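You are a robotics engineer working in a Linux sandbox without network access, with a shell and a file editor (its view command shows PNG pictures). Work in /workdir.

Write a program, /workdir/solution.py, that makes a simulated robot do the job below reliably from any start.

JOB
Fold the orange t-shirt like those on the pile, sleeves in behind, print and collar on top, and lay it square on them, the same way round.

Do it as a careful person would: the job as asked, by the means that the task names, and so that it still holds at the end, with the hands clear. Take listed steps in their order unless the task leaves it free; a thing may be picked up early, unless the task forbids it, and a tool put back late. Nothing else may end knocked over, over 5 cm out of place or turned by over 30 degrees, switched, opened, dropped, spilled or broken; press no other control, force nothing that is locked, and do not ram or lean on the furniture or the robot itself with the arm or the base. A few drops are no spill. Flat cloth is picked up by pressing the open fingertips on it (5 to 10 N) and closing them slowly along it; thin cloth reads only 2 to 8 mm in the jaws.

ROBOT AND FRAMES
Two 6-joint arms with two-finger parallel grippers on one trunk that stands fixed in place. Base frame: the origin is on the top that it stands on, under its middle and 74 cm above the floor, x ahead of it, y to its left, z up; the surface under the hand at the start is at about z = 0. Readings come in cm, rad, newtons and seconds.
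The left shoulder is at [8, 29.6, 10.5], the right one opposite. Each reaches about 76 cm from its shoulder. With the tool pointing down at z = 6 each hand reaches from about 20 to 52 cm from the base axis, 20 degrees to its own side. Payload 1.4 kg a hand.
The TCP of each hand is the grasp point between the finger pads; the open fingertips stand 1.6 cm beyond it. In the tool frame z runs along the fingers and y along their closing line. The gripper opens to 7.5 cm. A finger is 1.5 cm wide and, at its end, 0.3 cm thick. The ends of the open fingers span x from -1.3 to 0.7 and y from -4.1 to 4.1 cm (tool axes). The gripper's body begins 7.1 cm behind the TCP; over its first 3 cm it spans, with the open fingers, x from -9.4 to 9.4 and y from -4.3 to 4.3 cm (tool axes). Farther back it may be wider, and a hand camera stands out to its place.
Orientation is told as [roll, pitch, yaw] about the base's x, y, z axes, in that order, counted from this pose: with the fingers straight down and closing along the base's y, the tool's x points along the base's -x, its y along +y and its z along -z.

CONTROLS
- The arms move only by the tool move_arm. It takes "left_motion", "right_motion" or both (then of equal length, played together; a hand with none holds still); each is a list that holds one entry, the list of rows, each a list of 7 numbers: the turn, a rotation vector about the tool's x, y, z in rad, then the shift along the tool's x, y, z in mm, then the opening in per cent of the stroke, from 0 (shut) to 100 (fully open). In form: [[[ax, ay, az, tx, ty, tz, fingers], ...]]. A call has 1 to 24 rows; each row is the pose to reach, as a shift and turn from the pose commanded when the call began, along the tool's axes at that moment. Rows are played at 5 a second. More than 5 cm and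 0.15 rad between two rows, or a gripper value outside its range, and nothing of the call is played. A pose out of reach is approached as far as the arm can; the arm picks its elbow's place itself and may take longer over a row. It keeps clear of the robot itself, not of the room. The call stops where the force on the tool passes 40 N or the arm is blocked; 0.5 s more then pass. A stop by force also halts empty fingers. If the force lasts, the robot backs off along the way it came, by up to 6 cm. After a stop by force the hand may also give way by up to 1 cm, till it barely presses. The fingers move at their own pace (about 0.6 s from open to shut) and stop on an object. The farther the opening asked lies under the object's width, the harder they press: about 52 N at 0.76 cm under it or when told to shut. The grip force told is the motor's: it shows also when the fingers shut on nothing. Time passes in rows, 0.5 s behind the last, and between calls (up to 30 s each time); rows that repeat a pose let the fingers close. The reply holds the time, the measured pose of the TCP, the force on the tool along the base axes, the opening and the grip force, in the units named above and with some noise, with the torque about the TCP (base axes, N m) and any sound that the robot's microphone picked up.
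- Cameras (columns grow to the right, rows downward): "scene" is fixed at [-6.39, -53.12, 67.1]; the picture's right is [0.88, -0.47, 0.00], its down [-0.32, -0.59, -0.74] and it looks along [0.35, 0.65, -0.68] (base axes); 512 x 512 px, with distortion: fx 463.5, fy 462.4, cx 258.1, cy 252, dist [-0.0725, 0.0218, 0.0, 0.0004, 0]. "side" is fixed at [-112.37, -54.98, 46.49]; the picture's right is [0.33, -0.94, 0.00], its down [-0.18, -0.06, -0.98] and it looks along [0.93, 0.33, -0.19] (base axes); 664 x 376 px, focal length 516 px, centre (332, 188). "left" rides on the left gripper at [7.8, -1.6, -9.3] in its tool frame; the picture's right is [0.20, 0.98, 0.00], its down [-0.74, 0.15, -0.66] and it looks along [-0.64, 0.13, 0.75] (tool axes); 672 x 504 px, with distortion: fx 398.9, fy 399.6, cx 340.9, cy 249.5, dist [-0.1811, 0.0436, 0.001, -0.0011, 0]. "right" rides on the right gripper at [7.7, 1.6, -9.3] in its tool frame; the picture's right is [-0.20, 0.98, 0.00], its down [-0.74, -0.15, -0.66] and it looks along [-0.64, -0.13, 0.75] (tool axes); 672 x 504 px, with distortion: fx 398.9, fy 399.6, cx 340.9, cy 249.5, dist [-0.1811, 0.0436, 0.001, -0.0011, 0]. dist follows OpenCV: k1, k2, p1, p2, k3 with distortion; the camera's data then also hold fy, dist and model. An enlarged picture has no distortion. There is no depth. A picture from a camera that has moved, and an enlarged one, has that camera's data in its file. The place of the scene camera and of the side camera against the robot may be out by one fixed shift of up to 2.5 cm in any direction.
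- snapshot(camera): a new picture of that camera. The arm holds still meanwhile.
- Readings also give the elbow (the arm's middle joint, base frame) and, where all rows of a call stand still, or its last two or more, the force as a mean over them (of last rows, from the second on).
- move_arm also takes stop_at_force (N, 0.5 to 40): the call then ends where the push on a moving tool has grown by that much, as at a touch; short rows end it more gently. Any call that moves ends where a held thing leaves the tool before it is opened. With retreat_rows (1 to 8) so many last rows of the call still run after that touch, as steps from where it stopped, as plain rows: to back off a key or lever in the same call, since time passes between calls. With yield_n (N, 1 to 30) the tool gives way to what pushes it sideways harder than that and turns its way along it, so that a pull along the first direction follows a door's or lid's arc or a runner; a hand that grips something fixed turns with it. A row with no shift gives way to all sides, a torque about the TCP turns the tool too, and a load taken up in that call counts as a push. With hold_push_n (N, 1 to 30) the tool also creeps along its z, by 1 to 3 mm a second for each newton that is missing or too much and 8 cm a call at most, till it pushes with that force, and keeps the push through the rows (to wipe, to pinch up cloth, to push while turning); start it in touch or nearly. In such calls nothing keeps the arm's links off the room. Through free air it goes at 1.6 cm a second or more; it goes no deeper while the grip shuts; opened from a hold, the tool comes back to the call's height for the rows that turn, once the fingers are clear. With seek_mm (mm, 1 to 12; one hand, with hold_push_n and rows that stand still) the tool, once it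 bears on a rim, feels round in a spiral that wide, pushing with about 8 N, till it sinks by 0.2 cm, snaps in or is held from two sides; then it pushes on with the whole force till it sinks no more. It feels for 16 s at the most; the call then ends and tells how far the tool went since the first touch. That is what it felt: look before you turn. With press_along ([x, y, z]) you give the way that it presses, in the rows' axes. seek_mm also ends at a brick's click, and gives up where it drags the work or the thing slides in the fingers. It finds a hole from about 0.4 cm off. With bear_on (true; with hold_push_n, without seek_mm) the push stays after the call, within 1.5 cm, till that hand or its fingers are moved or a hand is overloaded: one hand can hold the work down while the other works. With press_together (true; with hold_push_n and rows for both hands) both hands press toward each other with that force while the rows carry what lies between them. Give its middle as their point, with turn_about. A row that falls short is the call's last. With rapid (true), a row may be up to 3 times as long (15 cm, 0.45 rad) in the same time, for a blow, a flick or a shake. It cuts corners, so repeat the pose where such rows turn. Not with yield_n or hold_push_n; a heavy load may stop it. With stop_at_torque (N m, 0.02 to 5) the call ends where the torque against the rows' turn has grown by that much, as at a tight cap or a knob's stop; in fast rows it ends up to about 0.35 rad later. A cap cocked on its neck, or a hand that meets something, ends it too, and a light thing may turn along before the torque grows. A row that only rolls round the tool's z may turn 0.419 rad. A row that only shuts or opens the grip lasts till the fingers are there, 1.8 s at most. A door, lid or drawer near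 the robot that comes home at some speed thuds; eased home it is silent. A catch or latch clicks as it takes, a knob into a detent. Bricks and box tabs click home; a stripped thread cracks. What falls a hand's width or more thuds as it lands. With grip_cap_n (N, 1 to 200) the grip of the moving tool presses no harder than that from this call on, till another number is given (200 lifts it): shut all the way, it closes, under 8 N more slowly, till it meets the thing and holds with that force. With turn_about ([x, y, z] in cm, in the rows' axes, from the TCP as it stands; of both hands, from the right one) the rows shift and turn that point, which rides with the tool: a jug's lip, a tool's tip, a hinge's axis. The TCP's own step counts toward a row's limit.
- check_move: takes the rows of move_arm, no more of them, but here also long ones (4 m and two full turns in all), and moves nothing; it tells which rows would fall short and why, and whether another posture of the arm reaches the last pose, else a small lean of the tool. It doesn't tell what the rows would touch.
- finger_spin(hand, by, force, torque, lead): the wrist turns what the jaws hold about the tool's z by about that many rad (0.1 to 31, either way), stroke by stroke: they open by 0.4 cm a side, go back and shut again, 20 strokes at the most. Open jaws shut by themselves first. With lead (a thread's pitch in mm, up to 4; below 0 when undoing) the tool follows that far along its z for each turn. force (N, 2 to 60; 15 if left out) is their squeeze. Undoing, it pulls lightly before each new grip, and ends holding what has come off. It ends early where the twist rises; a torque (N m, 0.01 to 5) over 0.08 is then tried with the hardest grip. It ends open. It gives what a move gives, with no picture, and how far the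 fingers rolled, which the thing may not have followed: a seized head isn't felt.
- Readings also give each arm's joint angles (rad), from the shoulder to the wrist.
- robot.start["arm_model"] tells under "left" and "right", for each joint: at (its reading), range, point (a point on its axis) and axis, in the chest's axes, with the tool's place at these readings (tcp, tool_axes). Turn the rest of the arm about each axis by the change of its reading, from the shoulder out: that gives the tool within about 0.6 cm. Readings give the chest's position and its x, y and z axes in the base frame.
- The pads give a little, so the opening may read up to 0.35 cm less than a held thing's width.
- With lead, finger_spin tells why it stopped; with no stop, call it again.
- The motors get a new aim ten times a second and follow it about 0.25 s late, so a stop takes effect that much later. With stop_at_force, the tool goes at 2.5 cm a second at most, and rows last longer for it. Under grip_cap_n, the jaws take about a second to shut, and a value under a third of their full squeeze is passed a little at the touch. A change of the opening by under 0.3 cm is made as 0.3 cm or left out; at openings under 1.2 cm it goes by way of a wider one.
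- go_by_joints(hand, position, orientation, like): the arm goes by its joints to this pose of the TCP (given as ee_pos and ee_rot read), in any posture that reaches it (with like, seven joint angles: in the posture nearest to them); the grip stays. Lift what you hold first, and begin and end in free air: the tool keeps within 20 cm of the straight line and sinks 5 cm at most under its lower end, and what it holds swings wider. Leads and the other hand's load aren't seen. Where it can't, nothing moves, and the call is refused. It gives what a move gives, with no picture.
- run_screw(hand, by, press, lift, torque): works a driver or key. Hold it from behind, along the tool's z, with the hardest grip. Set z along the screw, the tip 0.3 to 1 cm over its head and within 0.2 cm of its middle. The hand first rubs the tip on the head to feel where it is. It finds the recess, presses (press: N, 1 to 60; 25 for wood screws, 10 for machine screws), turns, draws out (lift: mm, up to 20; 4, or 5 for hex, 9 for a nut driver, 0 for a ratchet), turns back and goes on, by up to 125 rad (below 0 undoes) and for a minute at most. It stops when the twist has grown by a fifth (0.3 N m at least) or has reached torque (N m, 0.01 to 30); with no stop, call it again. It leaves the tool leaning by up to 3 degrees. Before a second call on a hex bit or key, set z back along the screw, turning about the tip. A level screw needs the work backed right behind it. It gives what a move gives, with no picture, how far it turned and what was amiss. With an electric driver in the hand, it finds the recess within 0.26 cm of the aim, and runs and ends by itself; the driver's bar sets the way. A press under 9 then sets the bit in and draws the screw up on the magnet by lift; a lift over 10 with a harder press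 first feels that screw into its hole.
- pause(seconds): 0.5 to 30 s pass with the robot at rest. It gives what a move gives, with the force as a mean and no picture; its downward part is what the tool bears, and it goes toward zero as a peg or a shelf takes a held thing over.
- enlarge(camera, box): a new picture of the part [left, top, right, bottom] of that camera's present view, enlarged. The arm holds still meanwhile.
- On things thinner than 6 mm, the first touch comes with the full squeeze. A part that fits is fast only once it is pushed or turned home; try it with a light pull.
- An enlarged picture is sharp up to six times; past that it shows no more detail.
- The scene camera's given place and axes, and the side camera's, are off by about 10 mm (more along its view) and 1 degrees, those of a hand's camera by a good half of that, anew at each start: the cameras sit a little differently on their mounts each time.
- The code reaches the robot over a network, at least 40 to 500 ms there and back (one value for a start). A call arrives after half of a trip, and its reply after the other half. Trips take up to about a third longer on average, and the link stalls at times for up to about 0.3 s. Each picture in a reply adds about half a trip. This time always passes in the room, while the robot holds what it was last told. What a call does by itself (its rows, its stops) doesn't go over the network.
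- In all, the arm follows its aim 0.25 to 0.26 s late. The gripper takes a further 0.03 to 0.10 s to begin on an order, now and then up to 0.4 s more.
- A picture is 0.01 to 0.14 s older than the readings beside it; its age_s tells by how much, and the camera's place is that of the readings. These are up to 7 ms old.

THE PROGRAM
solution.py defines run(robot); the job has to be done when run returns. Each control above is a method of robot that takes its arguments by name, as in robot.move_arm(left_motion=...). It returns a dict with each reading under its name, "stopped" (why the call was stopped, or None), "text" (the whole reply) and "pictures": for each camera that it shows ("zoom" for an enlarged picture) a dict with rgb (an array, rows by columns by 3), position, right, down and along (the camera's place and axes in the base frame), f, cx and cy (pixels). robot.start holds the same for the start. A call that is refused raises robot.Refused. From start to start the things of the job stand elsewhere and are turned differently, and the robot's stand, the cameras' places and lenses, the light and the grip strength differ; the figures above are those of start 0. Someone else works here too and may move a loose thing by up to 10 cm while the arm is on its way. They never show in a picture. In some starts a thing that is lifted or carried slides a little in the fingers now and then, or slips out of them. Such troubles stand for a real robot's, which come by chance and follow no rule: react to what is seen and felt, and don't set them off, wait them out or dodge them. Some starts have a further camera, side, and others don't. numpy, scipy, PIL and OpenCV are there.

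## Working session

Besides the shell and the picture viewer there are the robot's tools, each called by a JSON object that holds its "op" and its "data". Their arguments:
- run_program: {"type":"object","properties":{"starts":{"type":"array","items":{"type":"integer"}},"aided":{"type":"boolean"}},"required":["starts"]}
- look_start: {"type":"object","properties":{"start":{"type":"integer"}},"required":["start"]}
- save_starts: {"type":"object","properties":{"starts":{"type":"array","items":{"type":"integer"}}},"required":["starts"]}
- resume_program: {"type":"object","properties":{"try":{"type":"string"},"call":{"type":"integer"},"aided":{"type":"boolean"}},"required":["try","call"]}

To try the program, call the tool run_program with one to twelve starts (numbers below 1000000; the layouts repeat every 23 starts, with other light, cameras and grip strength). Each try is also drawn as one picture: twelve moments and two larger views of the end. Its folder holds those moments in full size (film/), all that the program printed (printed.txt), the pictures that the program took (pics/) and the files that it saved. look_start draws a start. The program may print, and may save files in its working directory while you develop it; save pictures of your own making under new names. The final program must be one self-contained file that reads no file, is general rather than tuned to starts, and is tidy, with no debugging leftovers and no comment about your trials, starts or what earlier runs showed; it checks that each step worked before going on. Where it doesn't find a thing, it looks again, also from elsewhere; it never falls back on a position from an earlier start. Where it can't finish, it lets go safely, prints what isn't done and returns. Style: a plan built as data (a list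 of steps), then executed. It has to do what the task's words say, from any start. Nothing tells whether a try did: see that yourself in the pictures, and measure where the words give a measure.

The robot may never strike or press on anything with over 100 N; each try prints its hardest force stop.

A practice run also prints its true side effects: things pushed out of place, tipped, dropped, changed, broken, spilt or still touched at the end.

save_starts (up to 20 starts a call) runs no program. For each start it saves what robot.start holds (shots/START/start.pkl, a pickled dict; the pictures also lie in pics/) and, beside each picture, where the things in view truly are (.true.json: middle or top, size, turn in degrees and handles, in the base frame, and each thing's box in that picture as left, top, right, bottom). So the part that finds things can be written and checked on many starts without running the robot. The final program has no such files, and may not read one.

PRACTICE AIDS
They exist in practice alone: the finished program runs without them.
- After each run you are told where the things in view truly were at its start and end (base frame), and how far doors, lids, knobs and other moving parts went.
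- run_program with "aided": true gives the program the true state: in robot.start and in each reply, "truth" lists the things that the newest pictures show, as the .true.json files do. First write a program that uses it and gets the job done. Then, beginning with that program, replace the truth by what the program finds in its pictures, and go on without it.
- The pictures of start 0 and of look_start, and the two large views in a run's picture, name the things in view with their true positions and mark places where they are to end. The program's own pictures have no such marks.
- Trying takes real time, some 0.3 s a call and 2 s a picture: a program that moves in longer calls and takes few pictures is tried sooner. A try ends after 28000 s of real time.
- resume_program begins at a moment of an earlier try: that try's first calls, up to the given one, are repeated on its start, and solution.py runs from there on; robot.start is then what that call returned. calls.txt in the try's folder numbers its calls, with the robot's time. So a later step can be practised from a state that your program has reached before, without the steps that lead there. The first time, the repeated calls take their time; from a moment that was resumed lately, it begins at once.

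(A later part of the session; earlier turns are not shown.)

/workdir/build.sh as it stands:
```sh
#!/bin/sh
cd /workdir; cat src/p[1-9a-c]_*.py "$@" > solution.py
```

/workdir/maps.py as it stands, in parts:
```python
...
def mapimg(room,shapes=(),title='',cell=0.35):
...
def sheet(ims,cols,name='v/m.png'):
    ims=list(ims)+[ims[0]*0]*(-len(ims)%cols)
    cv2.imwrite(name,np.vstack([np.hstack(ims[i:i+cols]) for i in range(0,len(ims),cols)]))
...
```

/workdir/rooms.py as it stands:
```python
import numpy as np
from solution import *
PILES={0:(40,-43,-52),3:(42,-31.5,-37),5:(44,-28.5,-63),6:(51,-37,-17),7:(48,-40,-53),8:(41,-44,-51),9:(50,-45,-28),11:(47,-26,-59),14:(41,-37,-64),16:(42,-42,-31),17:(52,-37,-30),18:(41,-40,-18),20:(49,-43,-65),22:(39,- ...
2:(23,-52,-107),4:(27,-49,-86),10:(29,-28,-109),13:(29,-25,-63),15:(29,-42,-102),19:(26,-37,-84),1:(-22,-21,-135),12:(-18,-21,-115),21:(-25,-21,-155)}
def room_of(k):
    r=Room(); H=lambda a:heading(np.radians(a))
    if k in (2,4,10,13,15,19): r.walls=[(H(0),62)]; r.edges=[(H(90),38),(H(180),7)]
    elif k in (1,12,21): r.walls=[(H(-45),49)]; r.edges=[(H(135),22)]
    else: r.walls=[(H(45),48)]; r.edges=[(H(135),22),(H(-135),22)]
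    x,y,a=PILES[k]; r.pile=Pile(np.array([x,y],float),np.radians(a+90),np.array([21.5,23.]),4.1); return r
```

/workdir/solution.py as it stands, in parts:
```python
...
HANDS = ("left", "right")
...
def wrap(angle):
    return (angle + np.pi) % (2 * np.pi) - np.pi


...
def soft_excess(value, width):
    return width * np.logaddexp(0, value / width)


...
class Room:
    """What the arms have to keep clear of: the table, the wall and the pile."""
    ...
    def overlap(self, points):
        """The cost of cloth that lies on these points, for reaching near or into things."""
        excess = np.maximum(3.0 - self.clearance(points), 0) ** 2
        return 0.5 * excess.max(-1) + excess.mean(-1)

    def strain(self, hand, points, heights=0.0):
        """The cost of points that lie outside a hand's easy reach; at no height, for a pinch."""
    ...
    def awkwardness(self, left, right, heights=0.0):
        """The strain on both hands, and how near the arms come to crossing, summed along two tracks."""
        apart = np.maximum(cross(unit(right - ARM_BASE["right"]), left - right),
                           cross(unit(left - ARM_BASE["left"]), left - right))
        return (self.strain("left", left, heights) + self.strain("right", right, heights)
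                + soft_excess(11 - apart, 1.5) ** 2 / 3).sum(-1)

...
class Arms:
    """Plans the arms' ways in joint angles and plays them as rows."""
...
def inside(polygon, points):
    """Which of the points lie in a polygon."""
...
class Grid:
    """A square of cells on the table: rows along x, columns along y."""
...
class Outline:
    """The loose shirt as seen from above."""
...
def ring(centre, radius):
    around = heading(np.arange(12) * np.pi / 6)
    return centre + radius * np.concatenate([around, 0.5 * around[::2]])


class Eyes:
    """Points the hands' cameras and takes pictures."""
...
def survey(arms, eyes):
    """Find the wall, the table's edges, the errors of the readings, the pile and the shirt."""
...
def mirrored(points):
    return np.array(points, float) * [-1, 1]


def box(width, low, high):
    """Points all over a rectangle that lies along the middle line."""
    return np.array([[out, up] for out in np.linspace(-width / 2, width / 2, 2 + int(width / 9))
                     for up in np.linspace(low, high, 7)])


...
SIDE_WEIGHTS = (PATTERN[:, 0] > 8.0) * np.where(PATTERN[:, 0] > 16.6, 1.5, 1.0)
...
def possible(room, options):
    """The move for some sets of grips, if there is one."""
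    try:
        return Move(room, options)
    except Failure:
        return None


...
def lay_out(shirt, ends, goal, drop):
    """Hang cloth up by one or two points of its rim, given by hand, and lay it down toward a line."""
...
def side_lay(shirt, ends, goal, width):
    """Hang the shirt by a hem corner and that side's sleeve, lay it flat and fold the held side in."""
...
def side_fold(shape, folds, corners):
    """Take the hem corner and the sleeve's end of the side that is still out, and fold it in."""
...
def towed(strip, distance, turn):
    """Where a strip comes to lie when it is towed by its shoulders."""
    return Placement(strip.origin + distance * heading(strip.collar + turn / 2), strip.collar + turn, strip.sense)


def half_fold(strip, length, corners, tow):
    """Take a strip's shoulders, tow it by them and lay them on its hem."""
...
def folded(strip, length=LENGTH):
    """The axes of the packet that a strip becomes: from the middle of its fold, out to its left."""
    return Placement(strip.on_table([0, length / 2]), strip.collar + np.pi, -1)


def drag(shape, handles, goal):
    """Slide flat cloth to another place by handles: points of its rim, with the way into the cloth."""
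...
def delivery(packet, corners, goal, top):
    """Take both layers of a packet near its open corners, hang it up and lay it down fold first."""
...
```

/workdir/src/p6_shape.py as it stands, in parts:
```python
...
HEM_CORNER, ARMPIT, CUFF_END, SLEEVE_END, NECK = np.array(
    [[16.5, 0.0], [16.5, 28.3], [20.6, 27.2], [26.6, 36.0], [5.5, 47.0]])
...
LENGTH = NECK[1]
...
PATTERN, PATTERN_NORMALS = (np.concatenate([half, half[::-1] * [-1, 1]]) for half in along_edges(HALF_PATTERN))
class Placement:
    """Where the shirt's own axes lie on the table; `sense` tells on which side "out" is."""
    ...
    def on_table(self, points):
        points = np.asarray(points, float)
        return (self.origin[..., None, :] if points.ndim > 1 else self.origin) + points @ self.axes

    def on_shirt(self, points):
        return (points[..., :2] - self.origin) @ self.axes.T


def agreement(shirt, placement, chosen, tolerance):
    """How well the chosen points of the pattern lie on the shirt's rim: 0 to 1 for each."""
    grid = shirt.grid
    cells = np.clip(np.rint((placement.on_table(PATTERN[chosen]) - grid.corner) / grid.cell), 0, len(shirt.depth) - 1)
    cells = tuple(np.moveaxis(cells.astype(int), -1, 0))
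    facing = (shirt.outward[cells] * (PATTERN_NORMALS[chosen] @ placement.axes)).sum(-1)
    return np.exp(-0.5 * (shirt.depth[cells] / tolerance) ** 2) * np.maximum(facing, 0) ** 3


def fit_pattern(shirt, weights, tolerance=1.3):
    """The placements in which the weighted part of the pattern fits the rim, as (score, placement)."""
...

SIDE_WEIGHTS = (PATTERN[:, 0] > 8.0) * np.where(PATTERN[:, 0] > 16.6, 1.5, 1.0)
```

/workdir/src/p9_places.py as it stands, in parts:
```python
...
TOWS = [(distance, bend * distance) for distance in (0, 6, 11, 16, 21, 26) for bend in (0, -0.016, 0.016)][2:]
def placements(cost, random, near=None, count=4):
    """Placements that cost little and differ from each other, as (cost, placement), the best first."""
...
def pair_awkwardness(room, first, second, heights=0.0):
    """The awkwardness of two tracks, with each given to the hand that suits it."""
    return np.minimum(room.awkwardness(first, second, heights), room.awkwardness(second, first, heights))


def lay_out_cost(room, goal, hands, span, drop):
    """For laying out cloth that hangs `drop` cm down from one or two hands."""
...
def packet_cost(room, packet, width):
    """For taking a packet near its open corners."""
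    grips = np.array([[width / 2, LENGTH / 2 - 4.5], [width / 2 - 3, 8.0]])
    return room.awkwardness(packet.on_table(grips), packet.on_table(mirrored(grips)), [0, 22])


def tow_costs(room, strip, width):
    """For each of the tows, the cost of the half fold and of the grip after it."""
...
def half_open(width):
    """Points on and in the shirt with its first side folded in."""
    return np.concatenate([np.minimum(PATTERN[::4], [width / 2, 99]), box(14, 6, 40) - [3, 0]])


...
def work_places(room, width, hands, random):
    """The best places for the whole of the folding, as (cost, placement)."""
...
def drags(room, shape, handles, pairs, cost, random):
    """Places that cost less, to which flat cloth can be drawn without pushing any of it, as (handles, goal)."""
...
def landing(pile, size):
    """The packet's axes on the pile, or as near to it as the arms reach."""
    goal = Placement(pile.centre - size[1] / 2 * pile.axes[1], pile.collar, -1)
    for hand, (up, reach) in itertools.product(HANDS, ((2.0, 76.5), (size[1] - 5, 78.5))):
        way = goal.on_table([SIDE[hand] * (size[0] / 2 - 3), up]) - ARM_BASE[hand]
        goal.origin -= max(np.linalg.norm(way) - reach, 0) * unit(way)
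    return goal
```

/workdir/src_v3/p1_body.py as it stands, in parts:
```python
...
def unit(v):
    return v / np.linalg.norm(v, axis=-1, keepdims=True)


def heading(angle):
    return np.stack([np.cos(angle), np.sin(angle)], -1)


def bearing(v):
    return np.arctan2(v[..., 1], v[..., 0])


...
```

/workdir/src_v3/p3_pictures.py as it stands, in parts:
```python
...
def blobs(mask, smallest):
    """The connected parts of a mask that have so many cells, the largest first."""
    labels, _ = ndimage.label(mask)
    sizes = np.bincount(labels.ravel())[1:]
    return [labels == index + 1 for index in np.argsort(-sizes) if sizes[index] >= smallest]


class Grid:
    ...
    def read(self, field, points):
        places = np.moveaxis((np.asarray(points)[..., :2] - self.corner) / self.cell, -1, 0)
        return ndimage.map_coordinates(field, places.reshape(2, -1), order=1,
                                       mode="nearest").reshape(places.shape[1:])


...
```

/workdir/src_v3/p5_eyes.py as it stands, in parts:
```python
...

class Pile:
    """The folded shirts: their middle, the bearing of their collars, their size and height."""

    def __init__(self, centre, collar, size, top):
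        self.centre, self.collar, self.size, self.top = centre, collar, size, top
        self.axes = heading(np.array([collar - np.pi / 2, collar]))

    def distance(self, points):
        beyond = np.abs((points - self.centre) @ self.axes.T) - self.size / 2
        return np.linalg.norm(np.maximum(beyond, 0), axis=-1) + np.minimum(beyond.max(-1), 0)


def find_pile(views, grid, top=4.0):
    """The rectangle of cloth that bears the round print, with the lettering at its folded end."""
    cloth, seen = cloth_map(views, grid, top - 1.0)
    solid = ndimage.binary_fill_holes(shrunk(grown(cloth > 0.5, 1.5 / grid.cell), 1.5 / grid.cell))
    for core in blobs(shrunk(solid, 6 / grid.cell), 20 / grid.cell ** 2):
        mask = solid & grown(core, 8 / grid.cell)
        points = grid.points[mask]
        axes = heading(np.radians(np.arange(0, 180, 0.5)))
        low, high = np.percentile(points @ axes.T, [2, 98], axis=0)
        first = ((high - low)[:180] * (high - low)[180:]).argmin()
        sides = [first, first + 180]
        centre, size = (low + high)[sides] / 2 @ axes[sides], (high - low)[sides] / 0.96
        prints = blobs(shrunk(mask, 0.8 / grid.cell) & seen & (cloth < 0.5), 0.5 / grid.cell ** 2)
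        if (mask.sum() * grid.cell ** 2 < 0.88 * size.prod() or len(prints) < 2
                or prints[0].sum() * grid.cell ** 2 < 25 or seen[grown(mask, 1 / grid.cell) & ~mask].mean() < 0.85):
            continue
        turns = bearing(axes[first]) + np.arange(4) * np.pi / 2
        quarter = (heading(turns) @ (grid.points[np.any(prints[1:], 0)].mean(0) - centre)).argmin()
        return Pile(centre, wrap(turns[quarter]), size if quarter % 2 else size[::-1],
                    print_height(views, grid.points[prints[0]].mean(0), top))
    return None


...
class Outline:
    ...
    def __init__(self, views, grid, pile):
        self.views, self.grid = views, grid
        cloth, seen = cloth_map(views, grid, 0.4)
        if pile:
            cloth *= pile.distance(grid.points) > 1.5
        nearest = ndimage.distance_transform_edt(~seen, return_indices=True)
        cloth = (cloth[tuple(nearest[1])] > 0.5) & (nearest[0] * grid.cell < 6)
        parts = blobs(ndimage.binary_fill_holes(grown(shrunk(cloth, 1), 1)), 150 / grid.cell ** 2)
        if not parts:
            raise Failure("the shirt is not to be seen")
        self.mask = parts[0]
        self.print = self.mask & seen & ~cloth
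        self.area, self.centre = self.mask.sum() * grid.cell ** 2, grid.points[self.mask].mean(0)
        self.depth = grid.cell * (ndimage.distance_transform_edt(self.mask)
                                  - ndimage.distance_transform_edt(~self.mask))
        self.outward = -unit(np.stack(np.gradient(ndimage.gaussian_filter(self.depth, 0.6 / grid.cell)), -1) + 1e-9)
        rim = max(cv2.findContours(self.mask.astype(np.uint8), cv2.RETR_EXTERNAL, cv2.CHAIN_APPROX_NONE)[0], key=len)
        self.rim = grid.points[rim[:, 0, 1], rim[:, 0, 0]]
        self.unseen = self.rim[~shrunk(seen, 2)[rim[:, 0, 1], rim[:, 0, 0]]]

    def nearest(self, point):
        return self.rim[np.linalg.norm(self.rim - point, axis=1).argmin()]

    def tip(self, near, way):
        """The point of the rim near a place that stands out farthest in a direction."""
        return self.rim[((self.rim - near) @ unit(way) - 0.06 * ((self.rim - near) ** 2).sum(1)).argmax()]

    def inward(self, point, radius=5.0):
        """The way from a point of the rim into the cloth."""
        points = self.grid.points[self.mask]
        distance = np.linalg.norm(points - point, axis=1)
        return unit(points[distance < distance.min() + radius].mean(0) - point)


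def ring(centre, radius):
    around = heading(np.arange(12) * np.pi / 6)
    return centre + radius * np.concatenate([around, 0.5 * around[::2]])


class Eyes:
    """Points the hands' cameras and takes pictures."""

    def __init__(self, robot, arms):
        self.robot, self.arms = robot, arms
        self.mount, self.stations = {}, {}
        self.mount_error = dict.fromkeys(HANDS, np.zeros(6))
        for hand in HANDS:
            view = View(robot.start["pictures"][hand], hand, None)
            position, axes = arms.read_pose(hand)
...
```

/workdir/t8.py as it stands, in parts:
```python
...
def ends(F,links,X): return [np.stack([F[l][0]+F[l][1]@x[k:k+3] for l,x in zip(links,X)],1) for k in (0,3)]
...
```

View /workdir/v/m.png

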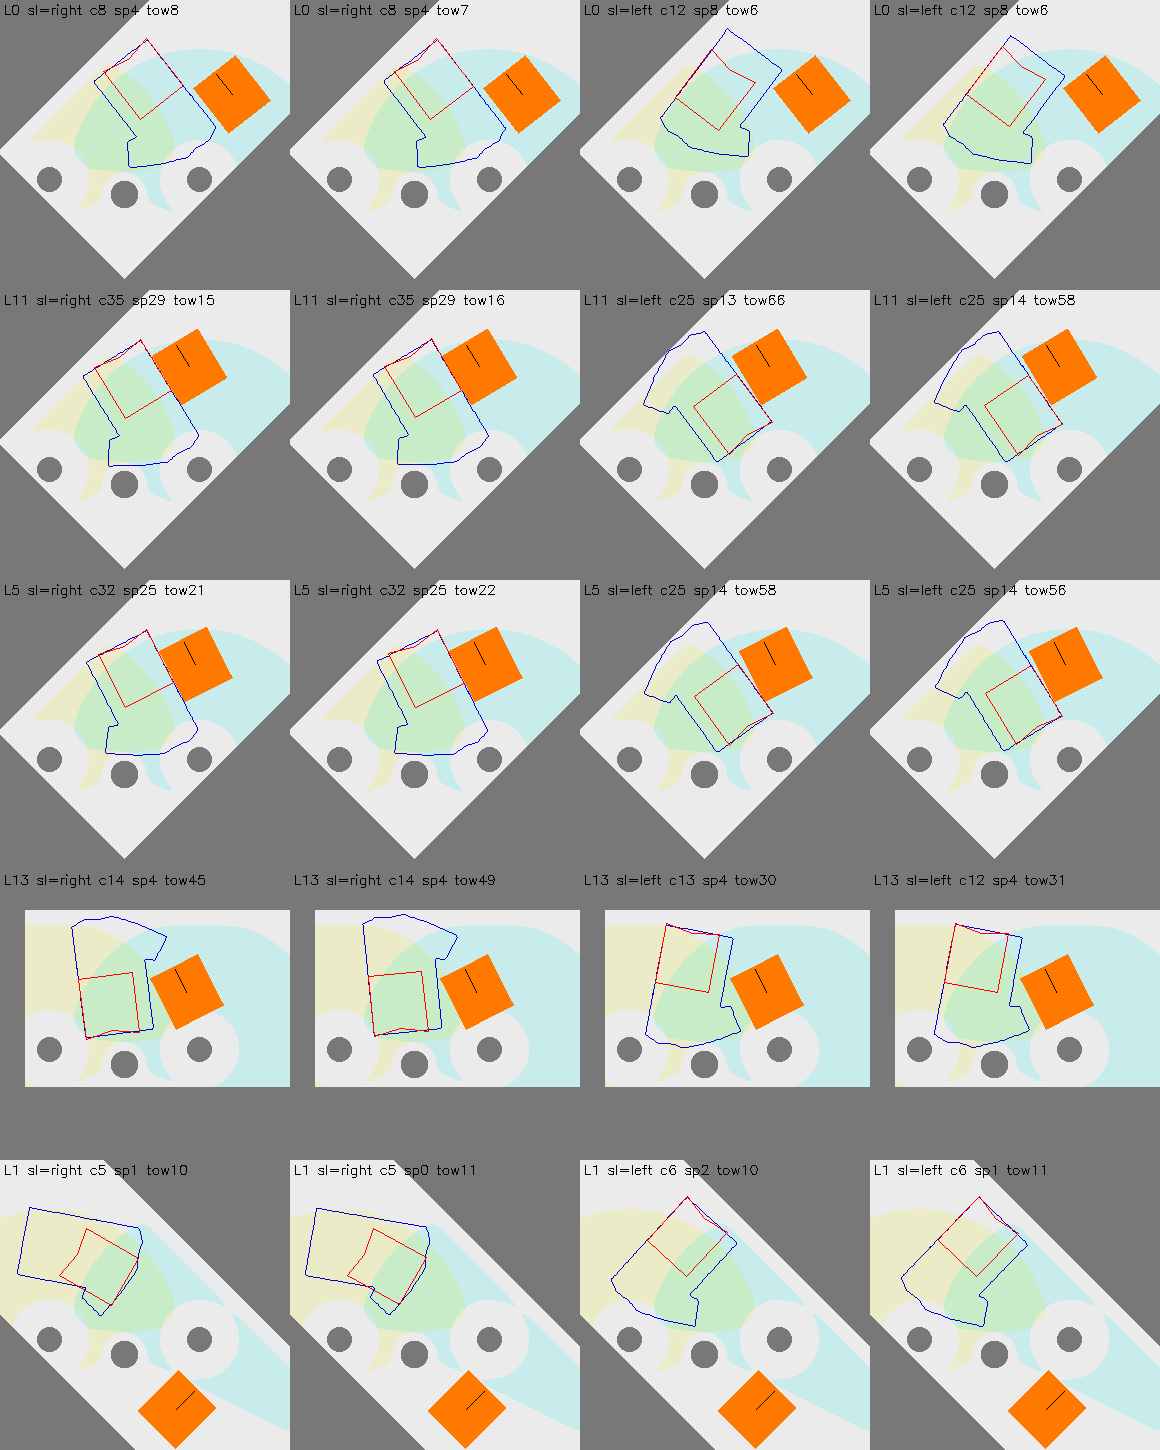

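```bash
cd /workdir; python3 - <<'EOF'
def sub(f,a,b):
    s=open(f).read(); assert a in s,(f,a); open(f,'w').write(s.replace(a,b))
f='src/p5_eyes.py'
sub(f,'''        return unit(points[distance < distance.min() + radius].mean(0) - point)
''','''        return unit(points[distance < distance.min() + radius].mean(0) - point)

    def corners(self):
        """The places where the rim stands out, as (angle by which it turns there, point), the sharpest first."""
        tips, corners = self.rim[(self.rim @ heading(np.radians(np.arange(0, 360, 3))).T).argmax(0)], []
        while len(tips):
            near = np.linalg.norm(tips[:, None] - tips, axis=-1) < 4.0
            group = near[near.sum(1).argmax()]
            corners.append((np.radians(3) * group.sum(), self.nearest(tips[group].mean(0))))
            tips = tips[~group]
        return corners

    def rectangle(self, like):
        """The placement and the size of the rectangle that the cloth fills, turned about like another."""
        centre, angle, size = fit_rectangle(self.grid.points[self.mask], like.collar)
        return Placement(centre - size[1] / 2 * heading(angle), angle, like.sense), size
''')
sub(f,'''class Pile:''','''def fit_rectangle(points, about):
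    """The middle, the bearing (near a given one), and the width and length of a rectangle full of points."""
    angles = about + np.radians(np.arange(-45, 45, 0.5))
    axes = heading(np.stack([angles - np.pi / 2, angles], 1))
    low, high = np.percentile(axes @ points[::1 + len(points) // 4000].T, [2, 98], axis=-1)
    best = (high - low).prod(1).argmin()
    return (low + high)[best] / 2 @ axes[best], angles[best], (high - low)[best] / 0.96


class Pile:''')
s=open(f).read()
a=s.index('        points = grid.points[mask]\n        axes = heading(np.radians(np.arange(0, 180'); b=s.index('        prints = blobs(')
s=s[:a]+'        centre, angle, size = fit_rectangle(grid.points[mask], 0.0)\n'+s[b:]
s=s.replace('turns = bearing(axes[first]) + np.arange(4)','turns = angle + np.arange(4)')
open(f,'w').write(s)
f='src/p6_shape.py'
sub(f,'''    """How well the chosen points of the pattern lie on the shirt's rim: 0 to 1 for each."""''','''    """How well the chosen points of the pattern lie on the shirt's rim: up to 1, and under 0 off the cloth."""''')
sub(f,'''    return np.exp(-0.5 * (shirt.depth[cells] / tolerance) ** 2) * np.maximum(facing, 0) ** 3''',
'''    depth = shirt.depth[cells]
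    return np.exp(-0.5 * (depth / tolerance) ** 2) * np.maximum(facing, 0) ** 3 - np.clip(-0.4 - depth / 5, 0, 1)''')
s=open(f).read()
s=s[:s.index('SIDE_WEIGHTS = ')]+'''SIDE_WEIGHTS = (PATTERN[:, 0] > 8.0) * np.where(PATTERN[:, 0] > 16.6, 1.5, 1.0)
FREE_WEIGHTS = 1.0 * (PATTERN[:, 0] > -7.0)


def side_ends(shirt, side):
    """The hem corner and the sleeve's end of the side at positive "out"."""
    return [shirt.tip(side.on_table(corner), way @ side.axes)
            for corner, way in ((HEM_CORNER, [1.0, -1.0]), (SLEEVE_END, [1.0, 0.2]))]


class Form:
    """A stage of the folding as it was measured: its axes, its size and the points to take it by."""

    def __init__(self, shape, size, handles):
        self.shape, self.size, self.handles = shape, size, handles


def as_half_open(shirt, width):
    """The shirt if it lies flat on its face with one side folded in; its size is the fold's "out" at both ends."""
    score, side = fit_pattern(shirt, FREE_WEIGHTS)[0]
    shape = Placement(side.origin, side.collar, -side.sense)
    out, up = shape.on_shirt(shirt.rim).T
    on_fold = (out > 3) & (up > 4) & (up < 39)
    if score < 0.66 or on_fold.sum() < 20 or shirt.print_area > 2.5:
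        return None
    line = np.polyfit(up[on_fold], out[on_fold], 1)
    folds = np.polyval(line, [HEM_CORNER[1], SLEEVE_END[1]])
    if np.abs(out - np.polyval(line, up))[on_fold].max() > 1.5 or np.abs(folds - width / 2).max() > 2.2:
        return None
    return Form(shape, folds, side_ends(shirt, side))


def as_rectangle(shirt, like, size, tolerance):
    """The placement and the size of the shirt if it is a rectangle of about some size."""
    shape, seen = shirt.rectangle(like)
    beyond = np.abs(shape.on_shirt(shirt.rim) - [0, seen[1] / 2]) - seen / 2
    if (np.abs(seen - size) > tolerance).any() or shirt.area < 0.88 * seen.prod() or beyond.max() > 2.2:
        return None, None
    return shape, seen


def as_strip(shirt, like, width):
    """The shirt if both its sides are folded in, to be taken by its shoulders."""
    shape, size = as_rectangle(shirt, like, [width, LENGTH - 0.7], [2.5, 2.5])
    if not shape or shirt.print_area > 6.0:
        return None
    return Form(shape, size, [shirt.nearest(shape.on_table([sign * (size[0] / 2 + 0.5), size[1] - 1.2])) for sign in (-1, 1)])


def as_packet(shirt, like, size):
    """The shirt if it is folded up with its print on top, to be taken at both sides near its collar."""
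    shape, size = as_rectangle(shirt, like, size, [2.5, 2.8])
    if not shape or shirt.print_area < 30.0 or abs(shape.on_shirt(shirt.grid.points[shirt.print]).mean(0)[0]) > 2.5:
        return None
    return Form(shape, size, [shirt.nearest(shape.on_table([sign * (size[0] / 2 + 1.0), size[1] - 4.3])) for sign in (1, -1)])
'''
open(f,'w').write(s)
f='src/p5_eyes.py'
sub(f,'''        self.print = self.mask & seen & ~cloth
''','''        self.print = self.mask & seen & ~cloth
        self.print_area = self.print.sum() * grid.cell ** 2
''')
EOF
grep -h "fit\|rect\|area" runs/011_start2/dev.txt runs/012_start2/dev.txt runs/024_start2/dev.txt runs/029_start2/dev.txt runs/030_start2/dev.txt runs/031_start2/dev.txt; grep -h SURVEY runs/019*/dev.txt runs/009*/dev.txt; tail -5 runs/031_start2/dev.txt; cat runs/031_start2/printed.txt; rm v/m.png; python3 mont.py v/m.png 4 0.8 runs/011_start2/top1.png runs/012_start2/top1.png runs/024_start2/top1.png runs/031_start2/top0.png runs/031_start2/top9.png
```

```text
   area 809.25
   area 1269.375
fit 0.6191003570742465 [ 25.9491032  -24.05891483] 1.5765740278602978 1.0
   area 944.0625
rect [27.01434667 -0.75999503] 89.83103788633574 [20.9183627  45.85988954]
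   area 533.625
rect [ 26.87090392 -12.01399545] 89.83103788633574 [22.69418054 25.49424333]
   area 809.9375
   area 1329.0
fit 0.7944804055608006 [ 24.61642229 -24.72054773] 1.4878331174944799 1.0
   area 979.125
   area 1323.75
   area 951.25
rect [25.80437387 -1.32216426] 90.80948843779207 [20.77834858 45.97053233]
   area 966.125
rect [23.66831282  3.85441741] 117.5 [20.94646635 46.4697465 ]
   area 944.875
   area 965.9375
rect [-0.69549563 23.9470975 ] 6.000000000000009 [20.73122477 46.94765271]
   area 561.875
rect [ 46.54272948 -10.37990389] -42.85491814425657 [23.11350894 24.62363289]
   area 948.0
   area 963.625
rect [-1.36866268 24.12451197] 8.49999999999998 [20.63088969 46.71371645]
   area 520.25
rect [ 39.12322678 -12.99668228] -44.949285071218924 [22.65230216 23.39636908]
   area 510.1875
rect [29.55149901 -5.66686175] -49.949285071218924 [21.94675457 23.96052249]
   area 522.0625
SURVEY [(45, 47.5), (133, 22.5), (-135, 22.0), (-45, 98.0)] pile [ 39.6 -42.4] -55.5 [21.5 21.9] 4.0
SURVEY [(44, 48.0), (134, 23.0), (-135, 22.0), (-44, 97.0)] pile [ 45.5 -26. ] -62.5 [21.1 22.2] 2.6
SURVEY [(0, 63.5), (89, 47.0), (180, 6.5), (-89, 74.0)] pile [ 28.9 -42.9] -102.0 [20.6 21.5] 3.8
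SURVEY [(2, 61.0), (91, 36.5), (180, 9.0), (-89, 84.0)] pile [ 23.3 -52.2] -107.5 [20.5 22.3] 4.0
SURVEY [(2, 63.0), (90, 37.5), (-179, 6.5), (-87, 85.5)] pile [ 28.8 -49.5] -84.5 [21.  22.3] 4.0
SURVEY [(1, 61.5), (90, 37.5), (179, 9.0), (-89, 84.0)] pile [ 22.6 -52. ] -106.0 [20.8 23. ] 4.0
SURVEY [(44, 47.5), (134, 22.5), (-134, 23.0), (-44, 97.5)] pile [ 43.1 -28.7] -66.0 [21.2 22.2] 3.0
SURVEY [(0, 62.5), (90, 46.5), (178, 8.0), (-90, 72.5)] pile [ 29.  -42.1] -104.5 [20.7 21.5] 4.0
SURVEY [(2, 61.0), (91, 36.5), (180, 9.0), (-86, 87.0)] pile [ 23.2 -52.5] -108.5 [20.6 21.9] 4.0
SURVEY [(2, 63.5), (92, 36.5), (180, 7.0), (-86, 84.0)] pile [ 28.8 -35.7] -84.5 [21.1 21.6] 4.0
SURVEY [(2, 63.0), (90, 37.5), (180, 9.0), (-87, 85.0)] pile [ 28.7 -49. ] -90.0 [20.8 22.4] 4.0
#31 work move real=133 t=431.2 R19(27.1,-52.0,31.1) e(0.2,-0.4,0.2) F(-0.4,3.2,-4.6) w7.51 
#32 work paus real=134 t=432.6 
#33 work snap real=135 
   T (38,-42,1) (30,-53,5) (23,-51,6) (16,-38,2) (32,-46,6) 0.29 7.2
#34 work snap real=136 grep: runs/019*/dev.txt: No such file or directory
```

View /workdir/v/m.png

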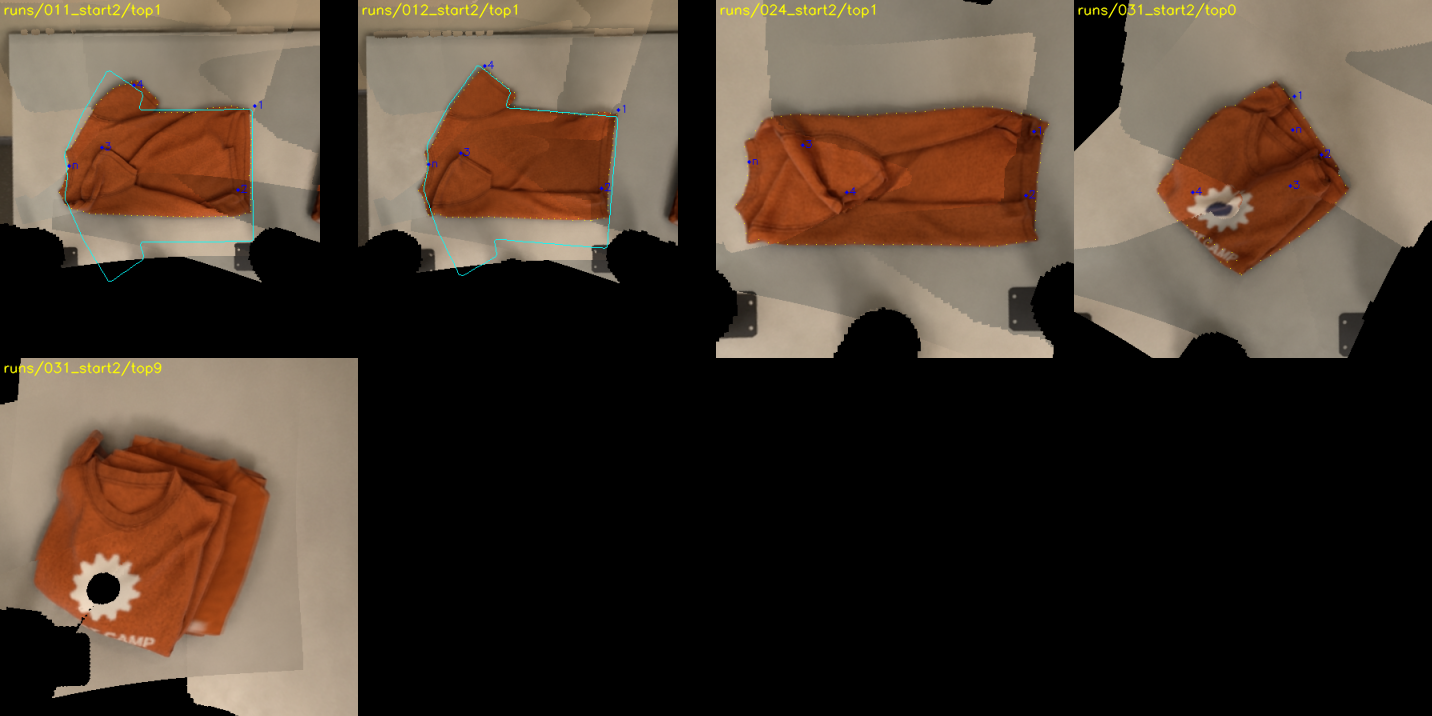

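```bash
cd /workdir; cat > src/pa_steps.py <<'EOF'


# ---------------------------------------------------------------- the steps
# A step proposes moves, the best first, each as (sets of grips, points that the shirt will then cover).

class Job:
    """The robot, and what is known of the room and the shirt."""

    def __init__(self, robot):
        self.room = Room()
        self.arms = Arms(robot, self.room)
        self.eyes = Eyes(robot, self.arms)
        self.random = np.random.default_rng(0)
        self.free_place = self.last_held = np.array([[25.0, 0.0]])
        self.shirt = self.form = self.shape = self.width = self.places = None
        self.untangled = self.laid = 0

    def explore(self):
        middle, _ = survey(self.arms, self.eyes)
        self.width = self.room.pile.size[0] + 0.5
        self.places = {hands: work_places(self.room, self.width, hands, self.random) for hands in (HANDS, HANDS[::-1])}
        return ring(middle, 16.0)


def string_out(job):
    """Draw the shirt out by one of its ends."""
    shirt, room = job.shirt, job.room
    ends = sorted((point for _, point in shirt.corners()[:7]),
                  key=lambda point: job.random.normal() - np.linalg.norm(point - shirt.centre)
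                  - 0.3 * np.linalg.norm(point - job.last_held, axis=1).min())
    for end in ends:
        for hand in sorted(HANDS, key=lambda hand: room.strain(hand, end)):
            def cost(goal):
                return (lay_out_cost(room, goal, [hand], 0.0, 48.0)
                        + pair_awkwardness(room, goal.on_table([[2, 0], [-3, 0]]), goal.on_table([[-49, 4], [-49, -4]])))

            for _, goal in placements(cost, job.random, count=2):
                yield lay_out(shirt, {hand: end}, goal, 48.0), goal.on_table(box(18, -52, 4)[:, ::-1])


def stretch(job, pairs, drop):
    """Lay the shirt out by two points of its rim, so that what hung down can be taken next."""
    room = job.room
    for pair in pairs:
        for hands in (HANDS, HANDS[::-1]):
            ends, span = dict(zip(hands, pair)), np.linalg.norm(pair[0] - pair[1])

            def cost(goal):
                far = (goal.on_table([[-0.6 * drop, up], [-0.95 * drop, up]]) for up in (-18, 18))
                return lay_out_cost(room, goal, hands, span - 2, drop) + 0.5 * pair_awkwardness(room, *far)

            if room.awkwardness(ends["left"][None], ends["right"][None]) < 40:
                for _, goal in placements(cost, job.random, count=2):
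                    yield lay_out(job.shirt, ends, goal, drop), goal.on_table(box(max(span, 44), -drop - 2, 4)[:, ::-1])


def stretch_ends(job):
    pairs = sorted(itertools.combinations([point for _, point in job.shirt.corners()[:5]], 2),
                   key=lambda pair: -np.linalg.norm(pair[0] - pair[1]))
    return stretch(job, [pair for pair in pairs[:3] if np.linalg.norm(pair[0] - pair[1]) > 36], 29.0)


def stretch_corners(job):
    def worth(pair):
        return sum(min(angle, 1.5) + 0.03 * min(np.linalg.norm(point - job.last_held, axis=1).min(), 20)
                   + 0.1 * job.random.normal() for angle, point in pair)

    pairs = [pair for pair in itertools.combinations(job.shirt.corners()[:6], 2)
             if 22 < np.linalg.norm(pair[0][1] - pair[1][1]) < 46]
    return stretch(job, [[point for _, point in pair] for pair in sorted(pairs, key=worth, reverse=True)[:4]], 40.0)


UNTANGLING = [string_out, string_out, stretch_ends, stretch_corners, stretch_corners]


def lay_by_side(job, pair):
    """Lay the shirt out at the work place by a hem corner and a sleeve, or first turn it for the other hands."""
    room, best = job.room, min(job.places, key=lambda hands: job.places[hands][0][0])
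    for cost, goal, hands in sorted(((*place, hands) for hands in job.places for place in job.places[hands]), key=lambda place: place[0]):
        if cost < job.places[best][0][0] + 5.0:
            yield side_lay(job.shirt, dict(zip(hands, pair)), goal, job.width), goal.on_table(half_open(job.width))

    def turn_cost(goal):
        ends = (goal.on_table([[1, up], [-3, up]]) for up in (-19, 19))
        return (lay_out_cost(room, goal, best[::-1], 33.0, 24.0) + room.awkwardness(**dict(zip(best, ends)))
                + 0.3 * room.overlap(goal.on_table(box(36, -36, -24)[:, ::-1])))

    for _, goal in placements(turn_cost, job.random):
        yield lay_out(job.shirt, dict(zip(best[::-1], pair)), goal, 24.0), goal.on_table(box(46, -36, 4)[:, ::-1])


def spread(job):
    """Untangle the shirt till one of its sides shows, and lay it out by that."""
    for score, side in fit_pattern(job.shirt, SIDE_WEIGHTS)[:3]:
        if score > 0.54 and job.laid < 7:
            for proposal in lay_by_side(job, side_ends(job.shirt, side)):
                yield *proposal, {"laid": job.laid + 1, "untangled": 3}
    first = job.untangled if job.shirt.area > 650 or job.untangled < 3 else 0
    for index in (first + np.arange(len(UNTANGLING))) % len(UNTANGLING):
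        for proposal in UNTANGLING[index](job):
            yield *proposal, {"laid": 0, "untangled": index + 1}


def fold_side(job):
    shape = job.form.shape
    folds = job.width / 2 + 0.5 * (job.width / 2 - job.form.size)
    yield side_fold(shape, folds, job.form.handles), shape.on_table(box(25, -2, 49)), {}


def slide(job, handles, pairs, cost):
    """Draw the folded cloth by handles, given with the way into the cloth, to a place that costs less."""
    shape, size = job.form.shape, job.form.size
    covered, handles = box(size[0], 0, size[1]), np.array(handles, float)
    handles[:, :2] = [shape.on_shirt(job.shirt.nearest(point)) for point in shape.on_table(handles[:, :2])]
    for pair, goal in drags(job.room, shape, handles, pairs,
                            lambda goal: cost(goal) + job.room.overlap(goal.on_table(covered)), job.random):
        yield drag(shape, pair, goal), goal.on_table(box(size[0] + 4, -2, size[1] + 2)), {"shape": goal}


def fold_in_half(job):
    strip, (width, length) = job.form.shape, job.form.size
    costs = tow_costs(job.room, strip, width)
    for index in np.argsort(costs)[:4]:
        packet = folded(towed(strip, *TOWS[index]), length)
        if costs[index] < 40:
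            yield half_fold(strip, length, job.form.handles, TOWS[index]), packet.on_table(box(27, -3, 27)), {"shape": packet}
    yield from slide(job, [[sign * width / 2, up, -sign, 0] for up in (4, length - 7) for sign in (-1, 1)],
                     list(itertools.combinations(range(4), 2)), lambda goal: tow_costs(job.room, goal, width).min(0))


def deliver(job):
    packet, (width, length), pile = job.form.shape, job.form.size, job.room.pile
    yield delivery(packet, job.form.handles, landing(pile, job.form.size), pile.top), ring(pile.centre, 17.0), {}
    yield from slide(job, [[sign * width / 2, up, -sign, way] for up, way in ((0, 1), (length - 5, 0)) for sign in (-1, 1)],
                     list(itertools.combinations(range(4), 2)), lambda goal: packet_cost(job.room, goal, width))
EOF
cat > sim.py <<'EOF'
# logic simulator: ideal shapes + noise, exact Moves
from maps import *
import solution as S,sys,time
G=Grid((28,0),58,0.25)
def outline(poly):
    m=inside(poly,G.points); S.cloth_map=lambda *a:(1.0*m,np.ones(m.shape,bool)); return Outline([],G,None)
def noisy(P,rng,s=1.0): 
    c=P.on_table([0,20]); a=P.collar+s*0.05*rng.normal(); return Placement(c+s*1.2*rng.normal(size=2)-20*heading(a),a,P.sense)
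W=21.3
STRIP=np.clip(PATTERN,[-W/2,-9],[W/2,99]); PACK=np.array([[-W/2,0],[W/2,0],[W/2,23.7],[-W/2,23.7]])
def mkjob(k,seed=0):
    j=Job.__new__(Job); j.room=room_of(k); j.random=np.random.default_rng(seed); j.width=W; j.untangled=j.laid=0; j.last_held=np.array([[25.,0]]); return j
def first(job,gen):
    for i,(o,cov,ch) in enumerate(gen):
        m=possible(job.room,o)
        if m: vars(job).update(ch); g=next(iter(m.grips.values())); return m,(len(g.path)==4 and g.path[-1][2]==0.6)
    return None,None
def chain(job,P,hands,rng,s=1.0):
    out=[];shapes=[]
    P1=noisy(P,rng,s); job.shirt=outline(P1.on_table(np.minimum(PATTERN,[W/2,99]))); shapes.append((job.shirt.rim[::4],(200,0,0)))
    ends=side_ends(job.shirt,Placement(P1.origin,P1.collar,-P1.sense)); job.form=Form(P1,np.array([W/2,W/2]),ends)
    m=possible(job.room,side_lay(job.shirt,dict(zip(hands,ends)),P,W)); out.append('lay%.1f'%m.cost if m else 'LAY!')
    m,_=first(job,fold_side(job)); out.append('fold%.1f'%m.cost if m else 'FOLD!'); job.shape=P1
    for name,step,poly,form in (('half',fold_in_half,STRIP,lambda:as_strip(job.shirt,job.shape,W)),('del',deliver,PACK,lambda:as_packet(job.shirt,job.shape,[W,24]))):
        for n in range(4):
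            job.shirt=outline(noisy(job.shape,rng,s*.7*(n>0 or name=='del')).on_table(poly)); job.shirt.print_area=50*(name=='del'); job.shirt.print=job.shirt.mask
            shapes.append((job.shirt.rim[::4],(0,130,0) if name=='half' else (0,0,255)))
            job.form=form(); m,dr=first(job,step(job))
            out.append(name.upper()+'!' if not m else '%s%.1f'%('drag' if dr else name,m.cost))
            if not dr: break
        else: out.append('LOOP!')
        if '!' in out[-1]: break
    return out,shapes
if __name__=='__main__':
    ims=[]
    for k in map(int,sys.argv[1:]):
        job=mkjob(k)
        for hands in (HANDS,HANDS[::-1]):
            t=time.time(); c,P=work_places(job.room,W,hands,job.random)[0]
            for rep in range(2):
                out,shapes=chain(job,P,hands,job.random); print('L%d sl=%s c%.0f'%(k,hands[1],c),P.origin.round(),round(np.degrees(P.collar)),P.sense,*out,'%.0fs'%(time.time()-t),flush=True)
                ims.append(mapimg(job.room,shapes,'L%d %s'%(k,hands[1]),0.4))
    sheet(ims,4)
EOF
python3 - <<'EOF'
def sub(f,a,b):
    s=open(f).read(); assert a in s,(f,a); open(f,'w').write(s.replace(a,b))
f='/workdir/src/p9_places.py'
sub(f,'''    return room.awkwardness(packet.on_table(grips), packet.on_table(mirrored(grips)), [0, 22])''','''    return (room.awkwardness(packet.on_table(grips), packet.on_table(mirrored(grips)), [0, 22])
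            + 30.0 * soft_excess(np.abs(wrap(packet.collar - room.pile.collar)) - 1.2, 0.15) ** 2)''')
EOF
./build.sh; rm -f v/m.png; OMP_NUM_THREADS=1 python3 sim.py 0 11 13 2
```

```text
L0 sl=right c8 [55. -1.] -143 -1.0 lay1.4 fold1.2 half2.8 del2.0 2s
L0 sl=right c8 [55. -1.] -143 -1.0 lay1.4 fold1.5 half3.3 del2.0 4s
L0 sl=left c12 [ 57. -16.] 143 1.0 lay1.8 fold1.1 half1.0 del1.9 2s
L0 sl=left c12 [ 57. -16.] 143 1.0 lay1.6 fold0.9 half1.1 del2.2 4s
L11 sl=right c35 [53.  2.] -148 -1.0 lay3.1 FOLD! half2.0 drag0.6 del0.5 2s
L11 sl=right c35 [53.  2.] -148 -1.0 LAY! FOLD! half2.2 drag1.9 del0.9 4s
L11 sl=left c25 [ 18. -18.] 33 1.0 lay2.5 fold1.0 drag0.8 half1.2 drag0.9 del0.6 6s
L11 sl=left c25 [ 18. -18.] 33 1.0 lay3.5 fold1.5 drag0.4 drag0.3 half1.2 drag0.7 del0.7 14s
L13 sl=right c14 [13.  5.] 6 -1.0 lay2.6 fold2.1 drag0.2 drag0.4 half2.2 drag0.8 del2.0 9s
L13 sl=right c14 [13.  5.] 6 -1.0 lay1.5 fold1.4 drag0.4 half2.8 drag0.7 del2.3 14s
L13 sl=left c12 [54.  5.] -192 1.0 lay1.8 fold0.9 drag0.3 half1.7 del1.0 5s
L13 sl=left c12 [54.  5.] -192 1.0 lay4.9 fold1.4 drag0.5 half1.8 del1.3 11s
L2 sl=right c6 [33. 23.] -103 1.0 lay0.9 fold0.4 half3.2 del1.7 3s
L2 sl=right c6 [33. 23.] -103 1.0 lay1.2 fold0.6 drag0.2 half2.0 del1.7 8s
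L2 sl=left c6 [ 33. -23.] 103 -1.0 lay1.0 fold0.5 drag0.2 half1.8 drag0.4 del1.0 6s
L2 sl=left c6 [ 33. -23.] 103 -1.0 lay0.7 fold0.3 drag0.2 half1.8 drag0.4 del1.1 11s
```

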